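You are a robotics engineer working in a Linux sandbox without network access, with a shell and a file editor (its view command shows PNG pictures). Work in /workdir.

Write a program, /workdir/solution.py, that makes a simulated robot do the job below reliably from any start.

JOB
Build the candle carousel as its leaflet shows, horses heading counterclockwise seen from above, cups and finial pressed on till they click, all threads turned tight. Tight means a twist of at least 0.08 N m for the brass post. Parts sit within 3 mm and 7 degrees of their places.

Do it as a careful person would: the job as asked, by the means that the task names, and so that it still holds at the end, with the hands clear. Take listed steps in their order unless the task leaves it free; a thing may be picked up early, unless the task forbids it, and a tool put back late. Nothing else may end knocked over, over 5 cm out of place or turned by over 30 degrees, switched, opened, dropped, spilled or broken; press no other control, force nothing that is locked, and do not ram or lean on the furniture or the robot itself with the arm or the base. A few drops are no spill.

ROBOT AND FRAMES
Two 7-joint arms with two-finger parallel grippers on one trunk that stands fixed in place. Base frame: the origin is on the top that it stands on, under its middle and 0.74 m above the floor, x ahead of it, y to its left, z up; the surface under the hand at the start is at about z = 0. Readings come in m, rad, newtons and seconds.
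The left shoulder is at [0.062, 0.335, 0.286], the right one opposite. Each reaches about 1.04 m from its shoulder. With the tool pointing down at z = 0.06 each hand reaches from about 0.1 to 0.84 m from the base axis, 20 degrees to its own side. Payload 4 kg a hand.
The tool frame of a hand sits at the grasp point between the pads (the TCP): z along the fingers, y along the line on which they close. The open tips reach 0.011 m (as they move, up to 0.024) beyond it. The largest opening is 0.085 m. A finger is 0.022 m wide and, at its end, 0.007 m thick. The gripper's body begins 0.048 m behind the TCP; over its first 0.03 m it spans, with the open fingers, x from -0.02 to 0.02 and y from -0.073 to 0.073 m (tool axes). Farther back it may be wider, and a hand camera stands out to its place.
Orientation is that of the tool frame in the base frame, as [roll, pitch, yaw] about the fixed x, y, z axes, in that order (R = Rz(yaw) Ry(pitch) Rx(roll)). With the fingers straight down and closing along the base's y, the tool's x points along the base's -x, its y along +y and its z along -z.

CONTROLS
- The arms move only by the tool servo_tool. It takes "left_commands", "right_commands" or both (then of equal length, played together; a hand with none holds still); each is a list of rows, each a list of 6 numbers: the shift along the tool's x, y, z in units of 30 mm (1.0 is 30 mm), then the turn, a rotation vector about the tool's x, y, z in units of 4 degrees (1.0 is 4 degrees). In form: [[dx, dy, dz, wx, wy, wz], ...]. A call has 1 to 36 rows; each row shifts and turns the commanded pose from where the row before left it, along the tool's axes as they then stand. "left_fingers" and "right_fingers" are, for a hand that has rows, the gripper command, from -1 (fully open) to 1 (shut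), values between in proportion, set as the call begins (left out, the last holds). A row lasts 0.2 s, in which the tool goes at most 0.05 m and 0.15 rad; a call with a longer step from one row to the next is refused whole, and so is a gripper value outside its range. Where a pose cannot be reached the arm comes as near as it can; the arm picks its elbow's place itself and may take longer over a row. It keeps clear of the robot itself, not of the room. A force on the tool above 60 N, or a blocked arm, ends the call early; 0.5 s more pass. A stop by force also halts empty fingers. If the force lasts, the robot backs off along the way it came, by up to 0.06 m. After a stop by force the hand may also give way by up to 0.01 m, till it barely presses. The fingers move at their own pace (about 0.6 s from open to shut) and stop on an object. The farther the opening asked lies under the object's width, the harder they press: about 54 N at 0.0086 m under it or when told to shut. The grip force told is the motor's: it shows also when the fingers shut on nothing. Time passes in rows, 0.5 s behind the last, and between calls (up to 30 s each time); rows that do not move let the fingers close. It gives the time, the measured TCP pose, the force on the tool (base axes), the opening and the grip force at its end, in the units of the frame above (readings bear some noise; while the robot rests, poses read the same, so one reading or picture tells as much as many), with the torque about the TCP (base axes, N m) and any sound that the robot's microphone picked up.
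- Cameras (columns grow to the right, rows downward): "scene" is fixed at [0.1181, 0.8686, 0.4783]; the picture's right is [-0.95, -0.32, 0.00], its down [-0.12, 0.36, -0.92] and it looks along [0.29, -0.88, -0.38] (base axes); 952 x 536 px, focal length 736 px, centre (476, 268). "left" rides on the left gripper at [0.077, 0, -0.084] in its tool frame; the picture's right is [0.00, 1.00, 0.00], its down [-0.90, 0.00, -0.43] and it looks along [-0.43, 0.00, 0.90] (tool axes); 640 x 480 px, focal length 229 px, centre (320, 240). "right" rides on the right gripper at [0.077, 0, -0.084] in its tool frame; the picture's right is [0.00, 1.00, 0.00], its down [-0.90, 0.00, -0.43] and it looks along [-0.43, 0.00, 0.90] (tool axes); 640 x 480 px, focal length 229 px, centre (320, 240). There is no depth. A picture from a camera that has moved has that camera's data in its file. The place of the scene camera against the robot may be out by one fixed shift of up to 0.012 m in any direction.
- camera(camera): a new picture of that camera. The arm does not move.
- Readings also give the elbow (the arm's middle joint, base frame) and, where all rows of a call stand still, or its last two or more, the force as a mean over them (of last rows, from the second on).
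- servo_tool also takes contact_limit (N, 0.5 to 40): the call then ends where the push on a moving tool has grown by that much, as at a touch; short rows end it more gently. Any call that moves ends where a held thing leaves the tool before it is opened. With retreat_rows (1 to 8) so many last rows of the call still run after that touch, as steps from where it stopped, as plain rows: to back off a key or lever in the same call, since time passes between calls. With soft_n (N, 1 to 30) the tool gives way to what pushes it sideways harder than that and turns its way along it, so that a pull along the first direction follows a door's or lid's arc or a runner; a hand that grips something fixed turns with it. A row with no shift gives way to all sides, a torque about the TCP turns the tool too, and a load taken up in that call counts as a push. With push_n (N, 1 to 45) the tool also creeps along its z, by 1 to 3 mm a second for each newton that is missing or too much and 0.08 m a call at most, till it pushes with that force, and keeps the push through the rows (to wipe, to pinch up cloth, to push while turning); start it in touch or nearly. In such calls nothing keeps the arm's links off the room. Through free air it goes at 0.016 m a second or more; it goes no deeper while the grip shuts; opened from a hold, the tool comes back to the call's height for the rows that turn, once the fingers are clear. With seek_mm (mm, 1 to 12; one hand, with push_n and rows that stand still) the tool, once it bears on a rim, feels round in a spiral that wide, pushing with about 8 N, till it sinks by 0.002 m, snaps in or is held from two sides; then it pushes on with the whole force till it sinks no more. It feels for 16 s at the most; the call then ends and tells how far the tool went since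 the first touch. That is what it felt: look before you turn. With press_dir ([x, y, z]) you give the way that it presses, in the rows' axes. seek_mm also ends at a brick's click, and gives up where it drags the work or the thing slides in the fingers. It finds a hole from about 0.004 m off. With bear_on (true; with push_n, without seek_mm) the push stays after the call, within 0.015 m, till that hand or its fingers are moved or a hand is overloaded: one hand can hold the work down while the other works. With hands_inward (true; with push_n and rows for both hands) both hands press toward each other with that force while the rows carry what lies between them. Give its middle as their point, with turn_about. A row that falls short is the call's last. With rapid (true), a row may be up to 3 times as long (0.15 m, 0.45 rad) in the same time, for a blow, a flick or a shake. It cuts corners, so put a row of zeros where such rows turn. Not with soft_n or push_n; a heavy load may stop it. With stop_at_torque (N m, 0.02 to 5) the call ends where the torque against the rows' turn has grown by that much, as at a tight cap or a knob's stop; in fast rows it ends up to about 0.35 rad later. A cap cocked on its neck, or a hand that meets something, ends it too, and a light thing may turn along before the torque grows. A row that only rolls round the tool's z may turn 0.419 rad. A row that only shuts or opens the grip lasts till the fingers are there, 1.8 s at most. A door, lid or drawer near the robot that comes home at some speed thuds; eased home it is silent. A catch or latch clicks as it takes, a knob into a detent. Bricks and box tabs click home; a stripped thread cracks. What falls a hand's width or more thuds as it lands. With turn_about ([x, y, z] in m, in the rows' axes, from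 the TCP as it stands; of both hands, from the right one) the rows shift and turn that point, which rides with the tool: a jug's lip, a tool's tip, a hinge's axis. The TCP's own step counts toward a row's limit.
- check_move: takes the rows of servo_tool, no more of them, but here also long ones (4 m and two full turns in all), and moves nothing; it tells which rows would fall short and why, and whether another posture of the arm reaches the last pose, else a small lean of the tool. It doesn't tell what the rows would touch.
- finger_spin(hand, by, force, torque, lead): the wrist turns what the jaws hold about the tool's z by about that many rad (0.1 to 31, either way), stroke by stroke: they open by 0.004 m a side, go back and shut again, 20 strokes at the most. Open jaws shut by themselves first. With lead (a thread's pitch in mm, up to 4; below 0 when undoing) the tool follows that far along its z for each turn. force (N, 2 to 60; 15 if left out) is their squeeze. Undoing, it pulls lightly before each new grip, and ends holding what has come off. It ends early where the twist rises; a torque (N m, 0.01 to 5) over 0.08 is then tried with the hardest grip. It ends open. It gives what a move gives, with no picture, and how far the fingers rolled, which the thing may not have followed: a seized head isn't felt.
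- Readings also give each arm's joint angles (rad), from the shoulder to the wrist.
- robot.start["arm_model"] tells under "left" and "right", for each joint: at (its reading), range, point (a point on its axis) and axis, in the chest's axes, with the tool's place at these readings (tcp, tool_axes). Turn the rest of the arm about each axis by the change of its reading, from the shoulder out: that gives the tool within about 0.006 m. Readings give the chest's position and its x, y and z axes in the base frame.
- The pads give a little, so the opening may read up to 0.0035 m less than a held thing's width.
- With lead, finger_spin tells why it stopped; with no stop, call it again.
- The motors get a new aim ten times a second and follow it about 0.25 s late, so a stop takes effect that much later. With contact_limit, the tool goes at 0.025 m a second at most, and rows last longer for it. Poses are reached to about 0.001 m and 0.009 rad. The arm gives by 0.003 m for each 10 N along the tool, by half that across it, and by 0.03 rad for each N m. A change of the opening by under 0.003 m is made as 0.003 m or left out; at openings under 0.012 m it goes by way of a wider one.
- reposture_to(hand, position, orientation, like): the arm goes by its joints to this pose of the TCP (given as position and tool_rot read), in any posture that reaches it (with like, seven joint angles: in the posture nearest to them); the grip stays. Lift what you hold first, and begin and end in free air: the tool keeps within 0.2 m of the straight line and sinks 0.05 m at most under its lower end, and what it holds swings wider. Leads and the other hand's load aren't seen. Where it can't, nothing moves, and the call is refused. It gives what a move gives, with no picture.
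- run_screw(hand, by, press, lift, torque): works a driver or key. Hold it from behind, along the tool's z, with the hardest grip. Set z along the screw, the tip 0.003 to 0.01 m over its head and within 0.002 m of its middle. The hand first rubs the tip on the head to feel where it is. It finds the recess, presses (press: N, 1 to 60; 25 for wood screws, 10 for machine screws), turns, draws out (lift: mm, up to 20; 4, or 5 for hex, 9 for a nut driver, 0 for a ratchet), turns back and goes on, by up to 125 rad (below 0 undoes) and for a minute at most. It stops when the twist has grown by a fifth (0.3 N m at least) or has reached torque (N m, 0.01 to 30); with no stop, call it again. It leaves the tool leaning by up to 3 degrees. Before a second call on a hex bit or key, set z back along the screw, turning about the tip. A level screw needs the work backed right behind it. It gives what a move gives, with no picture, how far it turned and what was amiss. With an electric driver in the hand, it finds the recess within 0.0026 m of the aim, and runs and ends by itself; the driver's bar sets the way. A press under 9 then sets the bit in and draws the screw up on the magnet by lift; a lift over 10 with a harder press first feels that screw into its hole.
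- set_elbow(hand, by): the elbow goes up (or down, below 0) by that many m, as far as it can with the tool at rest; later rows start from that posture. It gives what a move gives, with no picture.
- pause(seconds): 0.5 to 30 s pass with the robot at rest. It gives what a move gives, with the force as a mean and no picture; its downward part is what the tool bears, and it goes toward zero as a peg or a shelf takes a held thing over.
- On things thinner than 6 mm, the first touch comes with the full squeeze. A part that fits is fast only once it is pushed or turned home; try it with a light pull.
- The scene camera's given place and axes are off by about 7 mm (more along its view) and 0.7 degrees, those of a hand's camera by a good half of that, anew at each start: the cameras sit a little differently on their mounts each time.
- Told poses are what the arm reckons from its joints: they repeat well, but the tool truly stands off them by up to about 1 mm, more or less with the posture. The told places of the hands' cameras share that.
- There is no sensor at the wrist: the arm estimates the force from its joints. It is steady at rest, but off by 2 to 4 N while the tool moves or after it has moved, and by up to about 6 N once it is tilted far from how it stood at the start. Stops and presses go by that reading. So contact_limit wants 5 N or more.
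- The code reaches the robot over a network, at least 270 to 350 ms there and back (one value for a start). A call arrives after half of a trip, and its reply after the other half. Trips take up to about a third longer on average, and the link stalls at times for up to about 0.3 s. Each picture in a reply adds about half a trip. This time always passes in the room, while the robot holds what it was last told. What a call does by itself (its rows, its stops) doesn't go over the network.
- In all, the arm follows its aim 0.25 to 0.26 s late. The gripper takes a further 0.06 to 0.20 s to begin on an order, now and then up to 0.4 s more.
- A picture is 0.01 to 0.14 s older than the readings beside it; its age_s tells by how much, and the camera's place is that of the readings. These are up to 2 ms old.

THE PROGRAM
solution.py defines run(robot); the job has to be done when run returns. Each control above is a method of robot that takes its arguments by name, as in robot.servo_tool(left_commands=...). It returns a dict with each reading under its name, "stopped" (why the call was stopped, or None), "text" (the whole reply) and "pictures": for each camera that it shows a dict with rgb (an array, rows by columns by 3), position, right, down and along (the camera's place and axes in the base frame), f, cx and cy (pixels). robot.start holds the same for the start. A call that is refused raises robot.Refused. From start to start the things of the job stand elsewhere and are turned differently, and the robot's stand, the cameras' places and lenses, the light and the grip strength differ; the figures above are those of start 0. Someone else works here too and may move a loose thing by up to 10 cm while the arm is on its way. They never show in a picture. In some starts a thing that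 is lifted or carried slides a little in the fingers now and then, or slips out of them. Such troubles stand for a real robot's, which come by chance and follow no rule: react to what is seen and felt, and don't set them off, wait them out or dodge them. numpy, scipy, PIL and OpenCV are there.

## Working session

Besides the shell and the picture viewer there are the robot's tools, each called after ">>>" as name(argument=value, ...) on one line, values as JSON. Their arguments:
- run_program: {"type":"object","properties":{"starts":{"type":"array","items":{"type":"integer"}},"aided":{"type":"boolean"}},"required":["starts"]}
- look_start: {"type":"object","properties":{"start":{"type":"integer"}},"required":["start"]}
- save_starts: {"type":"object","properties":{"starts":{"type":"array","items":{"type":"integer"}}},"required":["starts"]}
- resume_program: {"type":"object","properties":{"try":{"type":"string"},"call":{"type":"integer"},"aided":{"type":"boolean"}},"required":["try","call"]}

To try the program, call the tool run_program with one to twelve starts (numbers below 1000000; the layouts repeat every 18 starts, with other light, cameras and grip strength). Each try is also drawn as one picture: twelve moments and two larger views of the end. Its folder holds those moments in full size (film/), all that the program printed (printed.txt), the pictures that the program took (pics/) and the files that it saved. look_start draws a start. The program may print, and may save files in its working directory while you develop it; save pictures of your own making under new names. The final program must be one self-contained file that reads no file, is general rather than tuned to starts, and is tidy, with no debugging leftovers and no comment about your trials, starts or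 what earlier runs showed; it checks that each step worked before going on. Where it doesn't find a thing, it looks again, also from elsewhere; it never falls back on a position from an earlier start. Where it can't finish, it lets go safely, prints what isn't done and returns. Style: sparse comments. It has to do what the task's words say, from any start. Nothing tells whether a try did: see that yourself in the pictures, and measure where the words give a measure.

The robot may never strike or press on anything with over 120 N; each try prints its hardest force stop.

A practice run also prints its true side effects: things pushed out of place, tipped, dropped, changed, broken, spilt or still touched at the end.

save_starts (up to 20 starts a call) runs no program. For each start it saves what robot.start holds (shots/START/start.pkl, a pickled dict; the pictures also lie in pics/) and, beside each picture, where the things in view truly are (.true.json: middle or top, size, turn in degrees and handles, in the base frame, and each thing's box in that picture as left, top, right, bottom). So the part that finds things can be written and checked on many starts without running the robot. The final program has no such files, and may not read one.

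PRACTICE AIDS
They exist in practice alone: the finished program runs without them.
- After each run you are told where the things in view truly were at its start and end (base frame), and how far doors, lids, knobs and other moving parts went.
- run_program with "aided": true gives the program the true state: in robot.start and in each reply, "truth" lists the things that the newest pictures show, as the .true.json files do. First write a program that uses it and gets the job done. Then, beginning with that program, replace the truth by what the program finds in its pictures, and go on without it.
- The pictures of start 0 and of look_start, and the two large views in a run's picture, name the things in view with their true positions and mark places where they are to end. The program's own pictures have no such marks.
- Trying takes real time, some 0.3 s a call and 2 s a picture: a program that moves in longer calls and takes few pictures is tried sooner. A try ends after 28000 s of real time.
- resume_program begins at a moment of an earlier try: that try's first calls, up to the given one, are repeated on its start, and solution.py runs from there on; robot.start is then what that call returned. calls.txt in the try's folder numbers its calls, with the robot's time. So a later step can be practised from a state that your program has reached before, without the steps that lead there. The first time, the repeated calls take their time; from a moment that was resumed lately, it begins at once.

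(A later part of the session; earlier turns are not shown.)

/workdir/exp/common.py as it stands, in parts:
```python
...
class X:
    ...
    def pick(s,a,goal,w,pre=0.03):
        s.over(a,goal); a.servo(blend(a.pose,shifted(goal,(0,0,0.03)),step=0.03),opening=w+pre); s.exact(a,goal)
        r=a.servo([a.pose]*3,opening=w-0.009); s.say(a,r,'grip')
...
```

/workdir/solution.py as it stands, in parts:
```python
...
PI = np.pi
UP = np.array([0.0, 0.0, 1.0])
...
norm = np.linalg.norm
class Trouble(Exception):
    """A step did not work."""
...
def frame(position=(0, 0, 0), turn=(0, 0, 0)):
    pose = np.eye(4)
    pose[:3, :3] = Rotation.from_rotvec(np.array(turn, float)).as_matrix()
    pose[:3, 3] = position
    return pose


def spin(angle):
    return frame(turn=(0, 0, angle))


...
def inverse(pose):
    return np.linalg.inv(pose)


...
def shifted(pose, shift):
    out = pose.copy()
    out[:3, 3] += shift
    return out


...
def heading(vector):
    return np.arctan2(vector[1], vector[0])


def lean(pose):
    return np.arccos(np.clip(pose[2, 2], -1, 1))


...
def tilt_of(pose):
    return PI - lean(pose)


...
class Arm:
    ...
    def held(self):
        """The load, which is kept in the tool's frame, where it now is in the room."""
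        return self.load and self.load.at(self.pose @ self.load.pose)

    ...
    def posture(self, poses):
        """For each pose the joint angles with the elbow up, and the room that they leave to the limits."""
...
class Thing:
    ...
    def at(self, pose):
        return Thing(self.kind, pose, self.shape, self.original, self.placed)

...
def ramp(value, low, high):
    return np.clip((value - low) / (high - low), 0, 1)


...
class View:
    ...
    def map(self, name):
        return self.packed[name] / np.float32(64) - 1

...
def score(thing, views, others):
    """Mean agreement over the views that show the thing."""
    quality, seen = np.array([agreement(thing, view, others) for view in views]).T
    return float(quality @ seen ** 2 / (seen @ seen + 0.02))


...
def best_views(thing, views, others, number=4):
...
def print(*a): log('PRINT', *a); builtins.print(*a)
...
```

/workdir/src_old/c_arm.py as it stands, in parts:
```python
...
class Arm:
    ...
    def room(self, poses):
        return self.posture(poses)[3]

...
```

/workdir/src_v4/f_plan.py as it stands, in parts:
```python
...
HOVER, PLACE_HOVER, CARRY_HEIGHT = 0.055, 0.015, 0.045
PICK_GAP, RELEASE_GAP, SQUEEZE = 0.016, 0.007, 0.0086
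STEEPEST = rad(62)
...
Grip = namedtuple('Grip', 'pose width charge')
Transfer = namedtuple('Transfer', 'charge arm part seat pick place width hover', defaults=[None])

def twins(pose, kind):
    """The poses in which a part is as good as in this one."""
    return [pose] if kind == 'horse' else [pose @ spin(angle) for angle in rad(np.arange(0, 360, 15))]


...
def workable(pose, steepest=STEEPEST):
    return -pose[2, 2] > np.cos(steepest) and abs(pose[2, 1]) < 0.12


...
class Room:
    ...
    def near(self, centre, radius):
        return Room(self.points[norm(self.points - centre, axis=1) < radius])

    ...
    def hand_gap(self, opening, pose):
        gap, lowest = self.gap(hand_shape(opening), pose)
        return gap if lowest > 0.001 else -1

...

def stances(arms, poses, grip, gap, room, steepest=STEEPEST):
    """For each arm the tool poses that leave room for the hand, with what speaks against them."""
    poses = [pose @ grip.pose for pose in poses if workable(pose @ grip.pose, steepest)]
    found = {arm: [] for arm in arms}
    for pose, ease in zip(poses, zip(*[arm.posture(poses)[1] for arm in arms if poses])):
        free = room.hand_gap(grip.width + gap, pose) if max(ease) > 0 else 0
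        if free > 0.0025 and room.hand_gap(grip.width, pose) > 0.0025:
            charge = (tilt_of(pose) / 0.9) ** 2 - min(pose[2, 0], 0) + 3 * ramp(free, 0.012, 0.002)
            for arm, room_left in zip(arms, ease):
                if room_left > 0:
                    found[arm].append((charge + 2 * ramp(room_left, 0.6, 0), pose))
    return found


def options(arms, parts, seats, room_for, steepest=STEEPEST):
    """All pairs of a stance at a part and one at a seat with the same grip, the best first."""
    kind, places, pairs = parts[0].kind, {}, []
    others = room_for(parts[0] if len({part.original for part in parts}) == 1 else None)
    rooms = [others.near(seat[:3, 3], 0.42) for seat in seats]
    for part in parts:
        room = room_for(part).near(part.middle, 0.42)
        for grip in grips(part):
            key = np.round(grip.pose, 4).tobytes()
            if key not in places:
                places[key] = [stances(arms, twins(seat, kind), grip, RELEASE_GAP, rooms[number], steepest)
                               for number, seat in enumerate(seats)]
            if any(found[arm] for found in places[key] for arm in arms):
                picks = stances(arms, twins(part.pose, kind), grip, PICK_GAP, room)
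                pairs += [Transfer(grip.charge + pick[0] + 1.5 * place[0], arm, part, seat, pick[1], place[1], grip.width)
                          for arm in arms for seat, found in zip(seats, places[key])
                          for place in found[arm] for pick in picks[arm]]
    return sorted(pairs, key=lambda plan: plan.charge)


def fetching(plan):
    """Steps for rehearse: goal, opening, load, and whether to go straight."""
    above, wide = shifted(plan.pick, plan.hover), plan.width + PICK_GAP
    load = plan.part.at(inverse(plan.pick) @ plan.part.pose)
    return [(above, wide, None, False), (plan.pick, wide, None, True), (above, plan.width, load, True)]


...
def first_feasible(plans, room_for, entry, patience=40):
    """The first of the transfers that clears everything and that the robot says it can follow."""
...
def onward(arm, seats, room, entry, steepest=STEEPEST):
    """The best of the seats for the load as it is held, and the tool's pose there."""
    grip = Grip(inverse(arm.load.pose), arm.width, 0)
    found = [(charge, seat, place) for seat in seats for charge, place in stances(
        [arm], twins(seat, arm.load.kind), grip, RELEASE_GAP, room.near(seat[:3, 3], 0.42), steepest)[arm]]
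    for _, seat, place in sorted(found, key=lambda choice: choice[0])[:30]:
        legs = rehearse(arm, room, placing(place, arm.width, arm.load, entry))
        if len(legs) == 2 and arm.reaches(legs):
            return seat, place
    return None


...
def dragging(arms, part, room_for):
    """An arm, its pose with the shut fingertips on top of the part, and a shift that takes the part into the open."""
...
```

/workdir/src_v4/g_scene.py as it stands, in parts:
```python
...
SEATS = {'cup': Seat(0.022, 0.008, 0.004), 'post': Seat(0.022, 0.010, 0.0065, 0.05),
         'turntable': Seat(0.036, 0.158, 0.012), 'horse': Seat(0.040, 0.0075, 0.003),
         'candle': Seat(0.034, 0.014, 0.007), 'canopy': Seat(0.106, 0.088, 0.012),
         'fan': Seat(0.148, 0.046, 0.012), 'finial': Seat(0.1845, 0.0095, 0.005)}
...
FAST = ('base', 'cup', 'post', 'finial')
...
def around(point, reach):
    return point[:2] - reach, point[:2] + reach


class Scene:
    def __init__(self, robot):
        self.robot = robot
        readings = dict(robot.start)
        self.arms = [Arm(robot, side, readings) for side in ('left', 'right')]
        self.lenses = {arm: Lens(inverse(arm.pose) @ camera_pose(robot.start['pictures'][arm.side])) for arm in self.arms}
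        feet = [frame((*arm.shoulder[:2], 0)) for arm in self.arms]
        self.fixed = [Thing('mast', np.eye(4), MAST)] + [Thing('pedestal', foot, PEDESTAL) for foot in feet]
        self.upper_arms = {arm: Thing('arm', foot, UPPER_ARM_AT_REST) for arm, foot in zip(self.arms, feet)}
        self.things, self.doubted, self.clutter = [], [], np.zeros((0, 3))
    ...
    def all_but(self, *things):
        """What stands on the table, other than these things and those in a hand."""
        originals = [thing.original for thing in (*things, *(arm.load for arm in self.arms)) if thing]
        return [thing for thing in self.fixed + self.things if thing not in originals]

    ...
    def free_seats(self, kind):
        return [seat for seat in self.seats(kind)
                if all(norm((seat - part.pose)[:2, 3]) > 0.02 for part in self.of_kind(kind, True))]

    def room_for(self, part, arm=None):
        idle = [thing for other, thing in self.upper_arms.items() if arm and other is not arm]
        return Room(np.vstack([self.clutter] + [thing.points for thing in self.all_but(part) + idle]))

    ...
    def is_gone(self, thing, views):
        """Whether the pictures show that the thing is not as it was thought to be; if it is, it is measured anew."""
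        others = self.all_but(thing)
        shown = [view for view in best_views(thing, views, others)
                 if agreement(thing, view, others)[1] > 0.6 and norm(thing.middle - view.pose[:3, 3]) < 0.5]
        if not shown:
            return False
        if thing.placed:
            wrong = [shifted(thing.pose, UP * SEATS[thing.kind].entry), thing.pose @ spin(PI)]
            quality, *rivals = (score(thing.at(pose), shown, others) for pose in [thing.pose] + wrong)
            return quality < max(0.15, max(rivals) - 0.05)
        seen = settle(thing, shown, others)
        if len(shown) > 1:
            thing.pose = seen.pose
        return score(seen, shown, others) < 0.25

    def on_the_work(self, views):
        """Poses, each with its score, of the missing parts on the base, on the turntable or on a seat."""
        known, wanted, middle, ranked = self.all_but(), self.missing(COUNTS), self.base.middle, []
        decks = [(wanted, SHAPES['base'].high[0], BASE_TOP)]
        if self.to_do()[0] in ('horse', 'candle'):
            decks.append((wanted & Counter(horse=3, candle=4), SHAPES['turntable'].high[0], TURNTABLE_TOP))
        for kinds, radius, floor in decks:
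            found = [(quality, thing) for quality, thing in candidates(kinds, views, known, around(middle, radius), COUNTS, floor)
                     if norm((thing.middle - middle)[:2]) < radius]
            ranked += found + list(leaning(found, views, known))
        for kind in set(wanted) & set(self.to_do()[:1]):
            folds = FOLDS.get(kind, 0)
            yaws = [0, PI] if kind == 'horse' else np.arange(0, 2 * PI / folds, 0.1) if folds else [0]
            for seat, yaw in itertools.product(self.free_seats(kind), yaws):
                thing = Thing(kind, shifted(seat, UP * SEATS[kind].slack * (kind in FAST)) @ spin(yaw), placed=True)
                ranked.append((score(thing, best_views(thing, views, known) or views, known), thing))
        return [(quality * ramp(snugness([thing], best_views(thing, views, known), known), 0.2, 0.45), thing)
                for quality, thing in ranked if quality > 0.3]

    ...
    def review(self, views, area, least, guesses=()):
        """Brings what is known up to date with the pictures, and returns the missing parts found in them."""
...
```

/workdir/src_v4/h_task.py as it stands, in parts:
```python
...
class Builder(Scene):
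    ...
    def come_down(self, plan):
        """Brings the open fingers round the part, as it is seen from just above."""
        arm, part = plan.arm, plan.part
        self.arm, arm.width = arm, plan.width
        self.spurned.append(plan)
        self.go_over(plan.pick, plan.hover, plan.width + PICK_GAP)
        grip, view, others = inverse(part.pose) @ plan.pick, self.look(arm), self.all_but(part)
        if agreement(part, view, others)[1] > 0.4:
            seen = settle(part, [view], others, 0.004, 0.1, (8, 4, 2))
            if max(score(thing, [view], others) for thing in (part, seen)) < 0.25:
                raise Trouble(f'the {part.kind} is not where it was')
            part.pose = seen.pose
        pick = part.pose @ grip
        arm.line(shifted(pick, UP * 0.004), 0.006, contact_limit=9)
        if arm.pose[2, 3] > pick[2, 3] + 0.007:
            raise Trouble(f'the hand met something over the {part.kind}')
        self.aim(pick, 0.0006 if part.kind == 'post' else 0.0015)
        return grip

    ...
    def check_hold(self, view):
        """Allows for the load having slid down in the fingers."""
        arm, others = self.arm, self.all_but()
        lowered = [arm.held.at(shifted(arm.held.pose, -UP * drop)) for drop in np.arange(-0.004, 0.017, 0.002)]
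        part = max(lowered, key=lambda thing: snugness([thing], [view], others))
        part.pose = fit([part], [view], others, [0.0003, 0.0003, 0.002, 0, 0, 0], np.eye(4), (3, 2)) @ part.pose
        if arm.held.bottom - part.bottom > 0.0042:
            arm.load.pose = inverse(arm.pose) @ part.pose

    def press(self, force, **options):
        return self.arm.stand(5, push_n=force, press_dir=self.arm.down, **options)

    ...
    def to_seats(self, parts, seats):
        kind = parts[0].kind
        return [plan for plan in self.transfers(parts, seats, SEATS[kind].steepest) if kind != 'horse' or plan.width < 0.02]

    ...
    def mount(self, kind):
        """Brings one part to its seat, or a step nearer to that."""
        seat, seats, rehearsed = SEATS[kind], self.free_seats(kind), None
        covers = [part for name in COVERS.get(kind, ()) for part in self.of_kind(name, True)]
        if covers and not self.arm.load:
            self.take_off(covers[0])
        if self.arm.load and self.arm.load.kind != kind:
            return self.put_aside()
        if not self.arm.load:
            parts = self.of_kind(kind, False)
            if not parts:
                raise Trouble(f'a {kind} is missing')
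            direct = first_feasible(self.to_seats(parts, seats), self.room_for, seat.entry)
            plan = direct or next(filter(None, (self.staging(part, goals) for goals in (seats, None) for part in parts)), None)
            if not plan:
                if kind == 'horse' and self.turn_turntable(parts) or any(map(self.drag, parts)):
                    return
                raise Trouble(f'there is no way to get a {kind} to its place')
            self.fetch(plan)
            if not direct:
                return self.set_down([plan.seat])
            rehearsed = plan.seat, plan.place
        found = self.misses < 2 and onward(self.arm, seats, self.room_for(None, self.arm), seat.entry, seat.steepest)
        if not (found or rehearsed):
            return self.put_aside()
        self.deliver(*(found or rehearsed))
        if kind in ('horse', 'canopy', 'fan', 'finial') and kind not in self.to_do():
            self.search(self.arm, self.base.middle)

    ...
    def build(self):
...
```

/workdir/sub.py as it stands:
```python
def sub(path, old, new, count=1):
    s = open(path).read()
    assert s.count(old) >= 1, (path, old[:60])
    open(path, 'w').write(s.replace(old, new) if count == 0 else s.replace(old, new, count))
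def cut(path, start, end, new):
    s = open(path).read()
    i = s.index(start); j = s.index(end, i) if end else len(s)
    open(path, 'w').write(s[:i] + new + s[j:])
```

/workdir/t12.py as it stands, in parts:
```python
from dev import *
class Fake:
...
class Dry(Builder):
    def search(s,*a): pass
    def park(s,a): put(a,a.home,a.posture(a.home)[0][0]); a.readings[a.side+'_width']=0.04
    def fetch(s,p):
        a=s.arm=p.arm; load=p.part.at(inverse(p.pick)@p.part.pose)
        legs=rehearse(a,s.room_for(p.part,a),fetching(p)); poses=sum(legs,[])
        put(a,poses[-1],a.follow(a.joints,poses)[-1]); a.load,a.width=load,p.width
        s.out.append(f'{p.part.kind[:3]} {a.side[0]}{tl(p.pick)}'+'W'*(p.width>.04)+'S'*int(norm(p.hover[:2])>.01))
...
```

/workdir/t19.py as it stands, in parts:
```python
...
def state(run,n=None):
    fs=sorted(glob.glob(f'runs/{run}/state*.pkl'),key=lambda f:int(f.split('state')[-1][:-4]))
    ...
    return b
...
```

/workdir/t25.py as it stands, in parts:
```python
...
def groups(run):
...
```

```bash
cd /workdir; export OMP_NUM_THREADS=1 OPENBLAS_NUM_THREADS=1
python - <<'EOF'
from sub import *
f='src/f_plan.py'
sub(f,"PICK_GAP, RELEASE_GAP, SQUEEZE = 0.016, 0.007, 0.0086","PICK_GAPS, RELEASE_GAP, SQUEEZE = (0.016, 0.008), 0.007, 0.0086")
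sub(f,"Transfer = namedtuple('Transfer', 'charge arm part seat pick place width hover', defaults=[None])",
"Stance = namedtuple('Stance', 'charge pose opening')\nTransfer = namedtuple('Transfer', 'charge arm part seat pick place width opening hover', defaults=[None])")
cut(f,"def stances(","def options(",'''def stances(arms, poses, grip, gaps, room, steepest=STEEPEST):
    """For each arm the tool poses that leave room for the hand, opened by the widest of the gaps that fits."""
    poses = [pose @ grip.pose for pose in poses if workable(pose @ grip.pose, steepest)]
    found = {arm: [] for arm in arms}
    for pose, ease in zip(poses, zip(*[arm.posture(poses)[1] for arm in arms if poses])):
        if max(ease) <= 0 or room.hand_gap(grip.width, pose) <= 0.0025:
            continue
        for rank, gap in enumerate(gaps):
            free = room.hand_gap(grip.width + gap, pose)
            if free > 0.0025:
                charge = (tilt_of(pose) / 0.9) ** 2 - min(pose[2, 0], 0) + 3 * ramp(free, 0.012, 0.002) + 2 * rank
                for arm, room_left in zip(arms, ease):
                    if room_left > 0:
                        found[arm].append(Stance(charge + 2 * ramp(room_left, 0.6, 0), pose, grip.width + gap))
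                break
    return found


''')
sub(f,"grip, RELEASE_GAP, rooms[number], steepest)","grip, [RELEASE_GAP], rooms[number], steepest)")
sub(f,"grip, PICK_GAP, room)","grip, PICK_GAPS, room)")
sub(f,'''                pairs += [Transfer(grip.charge + pick[0] + 1.5 * place[0], arm, part, seat, pick[1], place[1], grip.width)
''','''                pairs += [Transfer(grip.charge + pick.charge + 1.5 * place.charge, arm, part, seat, pick.pose,
                                   place.pose, grip.width, pick.opening)
''')
sub(f,'''    above, wide = shifted(plan.pick, plan.hover), plan.width + PICK_GAP
    load = plan.part.at(inverse(plan.pick) @ plan.part.pose)
    return [(above, wide, None, False), (plan.pick, wide, None, True), (above, plan.width, load, True)]
''','''    above, load = shifted(plan.pick, plan.hover), plan.part.at(inverse(plan.pick) @ plan.part.pose)
    return [(above, plan.opening, None, False), (plan.pick, plan.opening, None, True), (above, plan.width, load, True)]
''')
sub(f,'''    found = [(charge, seat, place) for seat in seats for charge, place in stances(
        [arm], twins(seat, arm.load.kind), grip, RELEASE_GAP, room.near(seat[:3, 3], 0.42), steepest)[arm]]
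''','''    found = [(charge, seat, place) for seat in seats for charge, place, _ in stances(
        [arm], twins(seat, arm.load.kind), grip, [RELEASE_GAP], room.near(seat[:3, 3], 0.42), steepest)[arm]]
''')
f='src/h_task.py'
sub(f,"plan.hover, plan.width + PICK_GAP)","plan.hover, plan.opening)")
sub(f,'''        if arm.held.bottom - part.bottom > 0.0042:
            arm.load.pose = inverse(arm.pose) @ part.pose
''','''        if arm.held.bottom - part.bottom > 0.0042:
            arm.load.pose = inverse(arm.pose) @ part.pose
            if part.kind == 'horse':
                raise Trouble('the horse has shifted in the fingers')
''')
sub(f,'''        found = self.misses < 2 and onward(self.arm, seats, self.room_for(None, self.arm), seat.entry, seat.steepest)
''','''        trusted = self.misses < (1 if kind == 'horse' else 2)
        found = trusted and onward(self.arm, seats, self.room_for(None, self.arm), seat.entry, seat.steepest)
''')
f='src/g_scene.py'
sub(f,'''class Scene:
''','''def perches(seat):
    """Poses of a horse with one end of its plinth in the pocket and the other on the rim."""
    return [seat @ frame((end * (0.017 - shift), 0, 0), (0, end * np.arctan2(0.007, 0.0346 - shift), 0))
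            @ frame((-end * 0.017, 0, 0)) for end in (1, -1) for shift in (0.002, 0.006, 0.01, 0.014, 0.018)]


class Scene:
''')
sub(f,'''            wrong = [shifted(thing.pose, UP * SEATS[thing.kind].entry), thing.pose @ spin(PI)]
''','''            wrong = [shifted(thing.pose, UP * SEATS[thing.kind].entry)]
            if thing.kind == 'horse':
                wrong += [thing.pose @ spin(PI)] + perches(thing.pose)
''')
sub(f,'''            for seat, yaw in itertools.product(self.free_seats(kind), yaws):
                thing = Thing(kind, shifted(seat, UP * SEATS[kind].slack * (kind in FAST)) @ spin(yaw), placed=True)
                ranked.append((score(thing, best_views(thing, views, known) or views, known), thing))
''','''            for seat in self.free_seats(kind):
                poses = [shifted(seat, UP * SEATS[kind].slack * (kind in FAST)) @ spin(yaw) for yaw in yaws]
                for pose in poses + perches(seat) * (kind == 'horse'):
                    thing = Thing(kind, pose, placed=True)
                    ranked.append((score(thing, best_views(thing, views, known) or views, known), thing))
''')
EOF
grep -n "PICK_GAP\b" src/*.py *.py exp/*.py | grep -v solution.py | head
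cat > t29.py <<'EOF'
# replay the searches of a run in which a horse sits askew in its pocket, and plan for what is found
from t25 import *
run=sys.argv[1]; lo,hi=map(int,sys.argv[2:4]); b=state(run)
for g in groups(run):
    if not lo<=g[0]['n']<=hi or len(g)>8: continue
    views=[build(e)[0] for e in g]; things=build(g[0])[1]
    T=[t for e in g for t in e['truth'] if t['name']=='carousel horse' and t['tilt']>5 and t['centre'][2]<.09]
    if not T: continue
    T=T[0]; b.things=[t for t in things if not(t.kind=='horse' and norm(t.middle-T['centre'])<.03)]; t0=time.time()
    f=b.review(views,around(np.array(T['centre']),.15),.42)
    print(g[0]['n'],len(g),'true',T['centre'],T['yaw'],T['tilt'],[(t.placed,np.round(t.middle,3).tolist(),round(np.degrees(heading(t.pose[:3,0]))),round(np.degrees(lean(t.pose))),round(score(t,best_views(t,views,b.all_but(t)),b.all_but(t)),2)) for t in f],'%.0fs'%(time.time()-t0),flush=True)
    for t in f:
        p=first_feasible(b.to_seats([t],b.free_seats('horse')),b.room_for,SEATS['horse'].entry)
        print('   plan',p and (p.arm.side,round(np.degrees(tilt_of(p.pick))),round(np.degrees(tilt_of(p.place))),p.opening,round(p.charge,1)))
EOF
python t29.py 027_start33 340 520
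```

```text
346 4 true [0.328, 0.001, 0.072] -116.0 16 [(False, [0.326, -0.001, 0.071], -116, 12, 0.58)] 43s
   plan ('left', 52, 40, 0.02, np.float64(12.2))
356 4 true [0.328, 0.001, 0.072] -116.0 16 [(False, [0.326, -0.001, 0.071], -116, 12, 0.59)] 49s
   plan ('left', 52, 40, 0.02, np.float64(12.2))
395 4 true [0.329, 0.002, 0.072] -115.0 17 [(False, [0.329, 0.003, 0.072], -115, 14, 0.65)] 51s
   plan ('left', 54, 40, 0.02, np.float64(12.7))
417 4 true [0.33, 0.003, 0.072] -115.0 17 [(False, [0.329, 0.004, 0.072], -116, 14, 0.65)] 48s
   plan ('left', 54, 40, 0.02, np.float64(12.6))
438 4 true [0.322, 0.005, 0.073] -114.0 20 [] 48s
488 4 true [0.322, 0.005, 0.073] -114.0 20 [(False, [0.323, 0.01, 0.076], 66, 19, 0.49)] 50s
   plan None
503 4 true [0.322, 0.005, 0.073] -114.0 20 [(False, [0.322, 0.008, 0.075], 66, 18, 0.53)] 36s
   plan None
513 4 true [0.322, 0.005, 0.073] -114.0 20 [(False, [0.322, 0.008, 0.075], 63, 15, 0.5)] 46s
   plan None
```

```bash
cd /workdir; export OMP_NUM_THREADS=1 OPENBLAS_NUM_THREADS=1; cat exp/drops.py exp/conf.py exp/weak.py; (python t12.py 0 1 2 3 4 5 6 7 8 > v/d1.txt 2>&1 & python t12.py 9 10 11 12 13 14 15 16 17 > v/d2.txt 2>&1; wait); cat v/d1.txt v/d2.txt | cut -c1-420
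```

```text
import zlib
DROP_KINDS, DROP_RATE, DROP_MOST = DROPCONF
_rng = {}
_travel = Scene.travel
def travel(b, arm, goal, opening=None):
    st = _rng.setdefault('s', dict(r=np.random.default_rng(zlib.crc32(b.robot.start['pictures']['left']['rgb'].tobytes())), n=0, kinds=set()))
    r = st['r']
    if arm.load and arm.load.kind in DROP_KINDS and arm.load.kind not in st['kinds'] and st['n'] < DROP_MOST and r.random() < DROP_RATE:
        st['n'] += 1; st['kinds'].add(arm.load.kind)
        path, _ = b.room_for(None, arm).route(arm, arm.joints, arm.pose, goal, arm.opening, arm.load, True)
        if path:
            k = int(r.random() ** 2 * len(path)) + 1
            arm.servo(path[:k] + path[k - 1:k])
            tipped = arm.pose @ frame(turn=r.normal(0, 0.15, 3))
            if b.room_for(None, arm).clear([tipped], arm.opening, arm.load, 0.004): arm.line(tipped)
            log('NOTE DROP', arm.load.kind, f'{k}/{len(path)}', brief(arm.held.pose))
            arm.stand(opening=arm.width + 0.012)
            raise Trouble('dropped')
    return _travel(b, arm, goal, opening)
Scene.travel = travel
DROPCONF = (set(COUNTS), 0.4, 5)


_press, _n = Builder.press, [0]
def press(b, force, **o):
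    _n[0] += force > 10
    return _press(b, min(force, 20) if _n[0] <= 3 else force, **o)
Builder.press = press
0 t38 cup l0>0|cup l0>0|cup l0>0|cup l10>10|pos l0>0|tur l0>0|hor r30>30|hor r-30>-30|hor l-40>-40|can l0>0(8s)|can r0>0|can l0>0|can l0>0|can l0>0|fan r0>0|fin r-38>50
1 t34 cup r0>0|cup l0>0|cup r0>0|cup l0>0|pos l0>0|tur r20>20|hor l-30>-30|hor r40>40|hor l-40>-40|can l0>0|can r0>0|can l0>0|can r0>0|can l0>0|fan l0>0|fin l2 STAGE[0.45 0.02]2|fin l-48>40
2 t38 cup l0>0|cup l0>0|cup l0>0|cup r0>0|pos l0>0|tur r10>10|hor r30>30|hor r30S>30|hor l-30>-30|can l0>0|can r0>0|can l0>0|can r0>0|can l0>0|fan l0>0|fin l-48>40
3 t37 cup l0>0|cup l0>0|cup l0>0|cup r0>0|pos l0>0|tur r10>10|hor l30>30|hor r40>40|hor l30>30|can l0>0|can l0>0|can l0>0|can r-10>-10|can l0>0|fan l0>0|fin r28S>-60
4 t40 cup r0>0|cup l0>0|cup r20>20|cup r20S>20|pos l0>0|tur l10>10|hor l-30>-30|hor l-30>-30|hor l-40>-40|can l0>0|can r10>10|can r-20S>-20|can l-40>-40|can l0>0|fan l0>0|fin l38S>-50
5 t31 cup l0>0|cup l0>0|cup l-10>-10|cup l-10>-10|pos l0>0|tur l0>0|hor l30>30|hor r-30>-30|hor r-30S>-30|can l0>0|can r0>0|can r10>10|can l20>20|can l0>0|fan r0>0|fin r-48>40
6 t35 cup l0>0|cup l0>0|cup r0>0|cup r0>0|pos l0>0|tur l10>10|hor r30>30|hor r40>40|hor r-30>-30|can l0>0|can r0>0|can l-10>-10|can r-10>-10|can l0>0|fan l0>0|fin r22 STAGE[0.45 0.02]22|fin r-48>40
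7 t39 cup l0>0|cup l0>0|cup l0>0|cup r0>0|pos l0>0|tur r20>20|hor l-30>-30|hor r40>40|hor r0 STAGE[0.3  0.28]0|hor r30>30|can l0>0|can l0>0|can l0>0|can l-10S>-10|can l0>0|fan l0>0|fin r-28>60
8 t40 cup l0>0|cup r0>0|cup l0>0|cup l0>0|pos l0>0|tur r0>0|hor r30>30|hor l-30>-30|hor r0 STAGE[0.26 0.26]0|hor r30>30|can l0>0|can l0>0|can r0>0|can l0>0|can l0>0|fan l0>0|fin r8 STAGE[0.38 0.27]8|fin r-48>40
Traceback (most recent call last):
  File "/workdir/t12.py", line 46, in <module>
    b=dry(s); t0=time.time(); play(b)
                              ~~~~^^^
  File "/workdir/t12.py", line 39, in play
    try: b.mount(kind)
         ~~~~~~~^^^^^^
  File "/workdir/src/h_task.py", line 255, in mount
    if kind == 'horse' and self.turn_turntable(parts) or any(map(self.drag, parts)):
                                                         ~~~^^^^^^^^^^^^^^^^^^^^^^^
  File "/workdir/src/h_task.py", line 232, in drag
    self.go_over(touch, UP * 0.02, 0.0)
    ~~~~~~~~~~~~^^^^^^^^^^^^^^^^^^^^^^^
  File "/workdir/src/h_task.py", line 26, in go_over
    if not self.travel(self.arm, shifted(goal, shift), opening):
           ~~~~~~~~~~~^^^^^^^^^^^^^^^^^^^^^^^^^^^^^^^^^^^^^^^^^
  File "/workdir/src/g_scene.py", line 97, in travel
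    arm.servo(path + path[-1:], opening)
    ~~~~~~~~~^^^^^^^^^^^^^^^^^^^^^^^^^^^
  File "/workdir/src/c_arm.py", line 157, in servo
    reply = self.take(self.robot.servo_tool(**{f'{self.side}_commands': rows}, **options))
                      ^^^^^^^^^^^^^^^^^^^^^
AttributeError: 'Fake' object has no attribute 'servo_tool'
```

```bash
cd /workdir; export OMP_NUM_THREADS=1 OPENBLAS_NUM_THREADS=1; python stats.py 023_start45 | cut -c1-260 | head -20; python - <<'EOF'
import re
s=open('t12.py').read()
s=s.replace("    def search(s,*a): pass\n","""    def search(s,*a): pass
    def drag(s,part):
        f=dragging(s.arms,part,s.room_for)
        if f: part.pose=shifted(part.pose,f[2]); s.out.append(f'DRAG {part.kind} {np.round(part.pose[:2,3],2)}')
        return bool(f)
""")
open('t12.py','w').write(s)
EOF
(python t12.py 9 10 11 12 > v/d1.txt 2>&1 & python t12.py 13 14 15 16 17 > v/d2.txt 2>&1; wait); cat v/d1.txt v/d2.txt | cut -c1-420
```

```text
023_start45 
 cup | l0/0 | hov0.87 0.87 | *DROP cup 8/9 [280.4 35.8 61.4] yaw 7.3 lean 15.3 | !!dropped | B0.81 -1,-1 | *found cup [287.4 52.2 39.4] yaw -144.3 lean 103.0 TRUTH [297. 58. 35.] z [0.011, 0.06] yaw -49.0 tilt 103 (mine [297.6 59.6 36.5]) | B0.78 -1,-1 | *foun
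 cup | r0/0 | hov0.86 0.84 | hand -1,1,0 | B0.76 0,1 | snap25 | B0.84 0,1 | pl 0.91 1.00 
 cup | l10/10 | hov0.89 0.87 | hand 0,-1,-1 | B0.74 -0,-1 | snap25 | B0.80 -0,-1 | pl 0.94 1.00 
 cup | l10/10 | hov0.82 0.76 | hand ? | B0.85 -1,-1 | snap35 | B0.86 -2,-1 | pl 0.90 1.00 
 cup | r3/3 | hov0.79 0.53 | SETDOWN 
 cup | r43/60 | hov0.85 0.78 | hand 2,-1,-1 | B0.46 -0,1 | SEEK | snap25 | B0.66 0,1 | pl 0.91 1.00 
 post | l0/0 | hov0.87 0.79 | *DROP post 1/23 [424.2 363.7 62.1] yaw -6.6 lean 9.9 | !!dropped | B0.67 -0,-2 | *found post [424.1 367.  0. ] yaw 0.0 lean 0.0 TRUTH [424. 366. 86.] z [0.0, 0.172] yaw -38.0 tilt 0 (mine [424.1 367.  86. ]) | B0.69 -0,-1 | *found
 post | l0/0 | hov0.87 0.87 | hand 0,2,0 | B0.86 -1,-1 | B0.82 -1,-1 | pl 0.73 1.00 
 turn | r20/20 | hov0.84 0.95 | hand -1,1,-1 | B0.80 0,1 | SEEK | B0.88 0,0 | pl 0.88 0.85 
 hors | r30/30 | hov0.66 0.72 -0.53 | hand -0,1,-0 | B0.73 -0,1 | B0.81 -0,1 | pl 0.67 1.00 
 hors | l40/40 | hov0.52 0.51 0.18 | *DROP horse 2/28 [338.4 229.7 57.7] yaw -61.7 lean 10.3 | !!dropped | B0.71 -1,-2 | *found horse [349.2 184.4  7.2] yaw -136.2 lean 91.0 TRUTH [369. 163.  7.] z [-0.001, 0.014] yaw -136.0 tilt 91 (mine [368.5 163.5  6.7]) |
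 hors | r60/60 | hov0.66 0.68 0.15 | SETDOWN 
 hors | r30/30 | hov0.56 0.61 0.46 | hand -2,1,0 | B0.88 0,1 | B0.89 0,0 | pl 0.51 0.92 
 hors | *turn | *drag horse | B0.79 -0,-2 | *found horse [306.6 182.4  7.2] yaw -136.0 lean 91.0 TRUTH [326. 161.  7.] z [-0.001, 0.014] yaw -136.0 tilt 91 (mine [326.1 161.6  6.7]) | B0.80 -1,-2 | *found horse [307. 182.2  7.2] yaw -136.3 lean 91.0 TRUTH [326
 hors | r41/50 | hov0.68 0.67 -0.22 | SETDOWN 
 hors | l30/30 | hov0.56 0.59 0.48 | hand 2,1,0 | B0.79 -0,-1 | SEEK | B0.85 -0,-1 | pl 0.50 0.92 | B0.79 -1,-1 
 cand | l0/0 | hov0.79 0.71 | hand -1,0,-0 | B0.87 -1,-2 | B0.88 -0,-2 | pl 0.78 0.87 
 cand | r0/0 | hov0.79 0.73 | *DROP candle 5/11 [324.6 78.7 59.6] yaw 21.7 lean 7.3 | !!dropped | B0.81 0,1 | *found candle [215.1 120.9  6.6] yaw 64.4 lean 90.0 TRUTH [226. 143.  7.] z [0.0, 0.014] yaw 155.0 tilt 90 (mine [226.2 144.2  6.6]) | B0.82 0,0 | *fo
 cand | l10/10 | hov0.80 0.70 | hand -1,-2,1 | B0.83 -1,-2 | B0.90 -1,-1 | pl 0.79 0.89 
9 t146 cup l0>0|cup r0>0|cup l-10>-10|cup r0>0|pos l0>0|tur r20>20|hor r30>30|hor l-40>-40|DRAG horse [0.09 0.11](107s)|hor r0 STAGE[0.3 0.2]0|hor r-30>-30|can l0>0|can r0>0|can l10>10|can l30>30|can l0>0|fan r0>0|fin r8 STAGE[0.46 0.13]8|fin r-48>40
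10 t43 cup l0>0|cup l0>0|cup l0>0|cup r0>0|pos l0>0|tur r10>10|hor r30>30|hor r-30S>-30|hor l-10 STAGE[0.32 0.28]-10|hor l-30>-30|can l0>0|can r0>0|can l0>0|can r0>0|can l0>0|fan l0>0|fin r-38>50
11 t40 cup l0>0|cup r0>0|cup l-10S>-10|cup l-10>-10|pos l0>0|tur r0>0|hor r30>30|hor l-30>-30|hor r-30 STAGE[0.18 0.06]-30|hor r30>30|can l0>0|can l0>0|can l0>0|can l0>0|can l0>0|fan l10>10|fin r-38>50
12 t34 cup r0>0|cup r0>0|cup r10S>10|cup l10>10|pos l0>0|tur l10>10|hor l-30>-30|hor l30>30|hor l-40>-40|can l0>0|can r0>0|can r0>0|can r-20S>-20|can l0>0|fan l0>0|fin l-48>40
13 t34 cup l0>0|cup l0>0|cup l0>0|cup r0>0|pos l0>0|tur r10>10|hor r30>30|hor l30>30|hor l30>30|can r0>0|can l0>0|can l-10>-10|can l10>10|can l0>0|fan l0>0|fin l-38>50
14 t38 cup l0S>0|cup l0>0|cup l20>20|cup l-20>-20|pos l0>0|tur r0>0|hor r30>30|hor l-30>-30|hor l30S>30|can l0>0|can l0>0|can l0>0|can l0>0|can l0>0|fan r0>0|fin r-48>40
15 t36 cup l0>0|cup l0>0|cup l0>0|cup l0>0|pos l0>0|tur r0>0|hor r30>30|hor l40>40|hor l-40>-40|can r0>0|can r0>0|can l0>0|can l10>10|can r0>0|fan r0>0|fin l2 STAGE[0.43 0.14]2|fin l-48>40
16 t33 cup l0>0|cup l0>0|cup l0>0|cup l0>0|pos l0>0|tur r0>0|hor l30>30|hor l30>30|hor l-30>-30|can l0>0|can l10>10|can l-10S>-10|can l-20S>-20|can l0>0|fan r0>0|fin l0>0
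17 t36 cup r0>0|cup l0>0|cup r0>0|cup r0S>0|pos l0>0|tur r20>20|hor r40>40|hor l-30>-30|hor l-40>-40|can r0>0|can l0>0|can r-10>-10|can r-10S>-10|can l0>0|fan l0>0|fin l-48>40
```

```bash
cd /workdir; export OMP_NUM_THREADS=1 OPENBLAS_NUM_THREADS=1; sed 's#/workdir/src/#/workdir/src_v4/#' dev.py > dev4.py; sed 's/from dev import/from dev4 import/' t12.py > t12old.py; python t12old.py 9 | cut -c1-420; grep -n "^ plan\|^ found" runs/023_start45/log.txt | cut -c1-200 | sed -n 9,18p; grep -h "^ plan" runs/0*_start{9,27,45}/log.txt | grep "part \[ *9[0-9]\.\|part \[ *8[0-9]\." | cut -c1-200
```

```text
9 t143 cup l0>0|cup r0>0|cup l-10>-10|cup r0>0|pos l0>0|tur r20>20|hor r30>30|hor l-40>-40|DRAG horse [0.09 0.11](103s)|hor r0 STAGE[0.3 0.2]0|hor r-30>-30|can l0>0|can r0>0|can l10>10|can l30>30|can l0>0|fan r0>0|fin r8 STAGE[0.46 0.13]8|fin r-48>40
297: plan left charge 0.00 part [424.2 366.9   0. ] yaw 0.0 lean 0.0 tilts 0/0 cam 0.0 w 0.0118
328: plan right charge 2.53 part [263.5 389.3   0. ] yaw 31.2 lean 0.0 tilts 20/20 cam 0.3 w 0.019
359: plan right charge 5.41 part [210.4 168.1   0. ] yaw 101.6 lean 0.0 tilts 30/30 cam 0.5 w 0.012
388: plan left charge 7.16 part [336.7 247.5   0. ] yaw -58.2 lean 0.0 tilts 40/40 cam -0.6 w 0.012
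430: plan right charge 14.17 part [91.7 28.1  0. ] yaw -67.9 lean 0.0 tilts 60/60 cam 0.9 w 0.0425
448: plan right charge 6.23 part [160.2  60.7   0. ] yaw -149.9 lean 0.2 tilts 30/30 cam -0.5 w 0.012
506: plan right charge 6.24 part [307.  182.2   7.2] yaw -136.3 lean 91.0 tilts 41/50 cam -0.7 w 0.0425
523: plan left charge 6.86 part [300.4 200.3   0.1] yaw 60.2 lean 0.3 tilts 30/30 cam -0.5 w 0.012
562: plan left charge 0.00 part [ 127.1 -108.8    0. ] yaw 0.0 lean 0.0 tilts 0/0 cam 0.0 w 0.0135
591: plan right charge 0.00 part [242.7 113.3   0. ] yaw 0.0 lean 0.0 tilts 0/0 cam 0.0 w 0.0135
 plan right charge 13.59 part [91.  27.1 -0. ] yaw -67.8 lean 0.0 tilts 60/60 cam 0.9 w 0.0425
 plan right charge 14.17 part [91.7 28.1  0. ] yaw -67.9 lean 0.0 tilts 60/60 cam 0.9 w 0.0425
```

```bash
cd /workdir; cat build.sh; ./build.sh exp/debug.py exp/conf.py exp/drops.py; python -c "import ast;ast.parse(open('solution.py').read())"; df -h . | tail -1
```

```text
#!/bin/bash
cd /workdir
cat src/*.py "$@" > solution.py
python3 -c "import ast;ast.parse(open('solution.py').read())"
/dev/vda        252G  2.9G   79G   4% /
```

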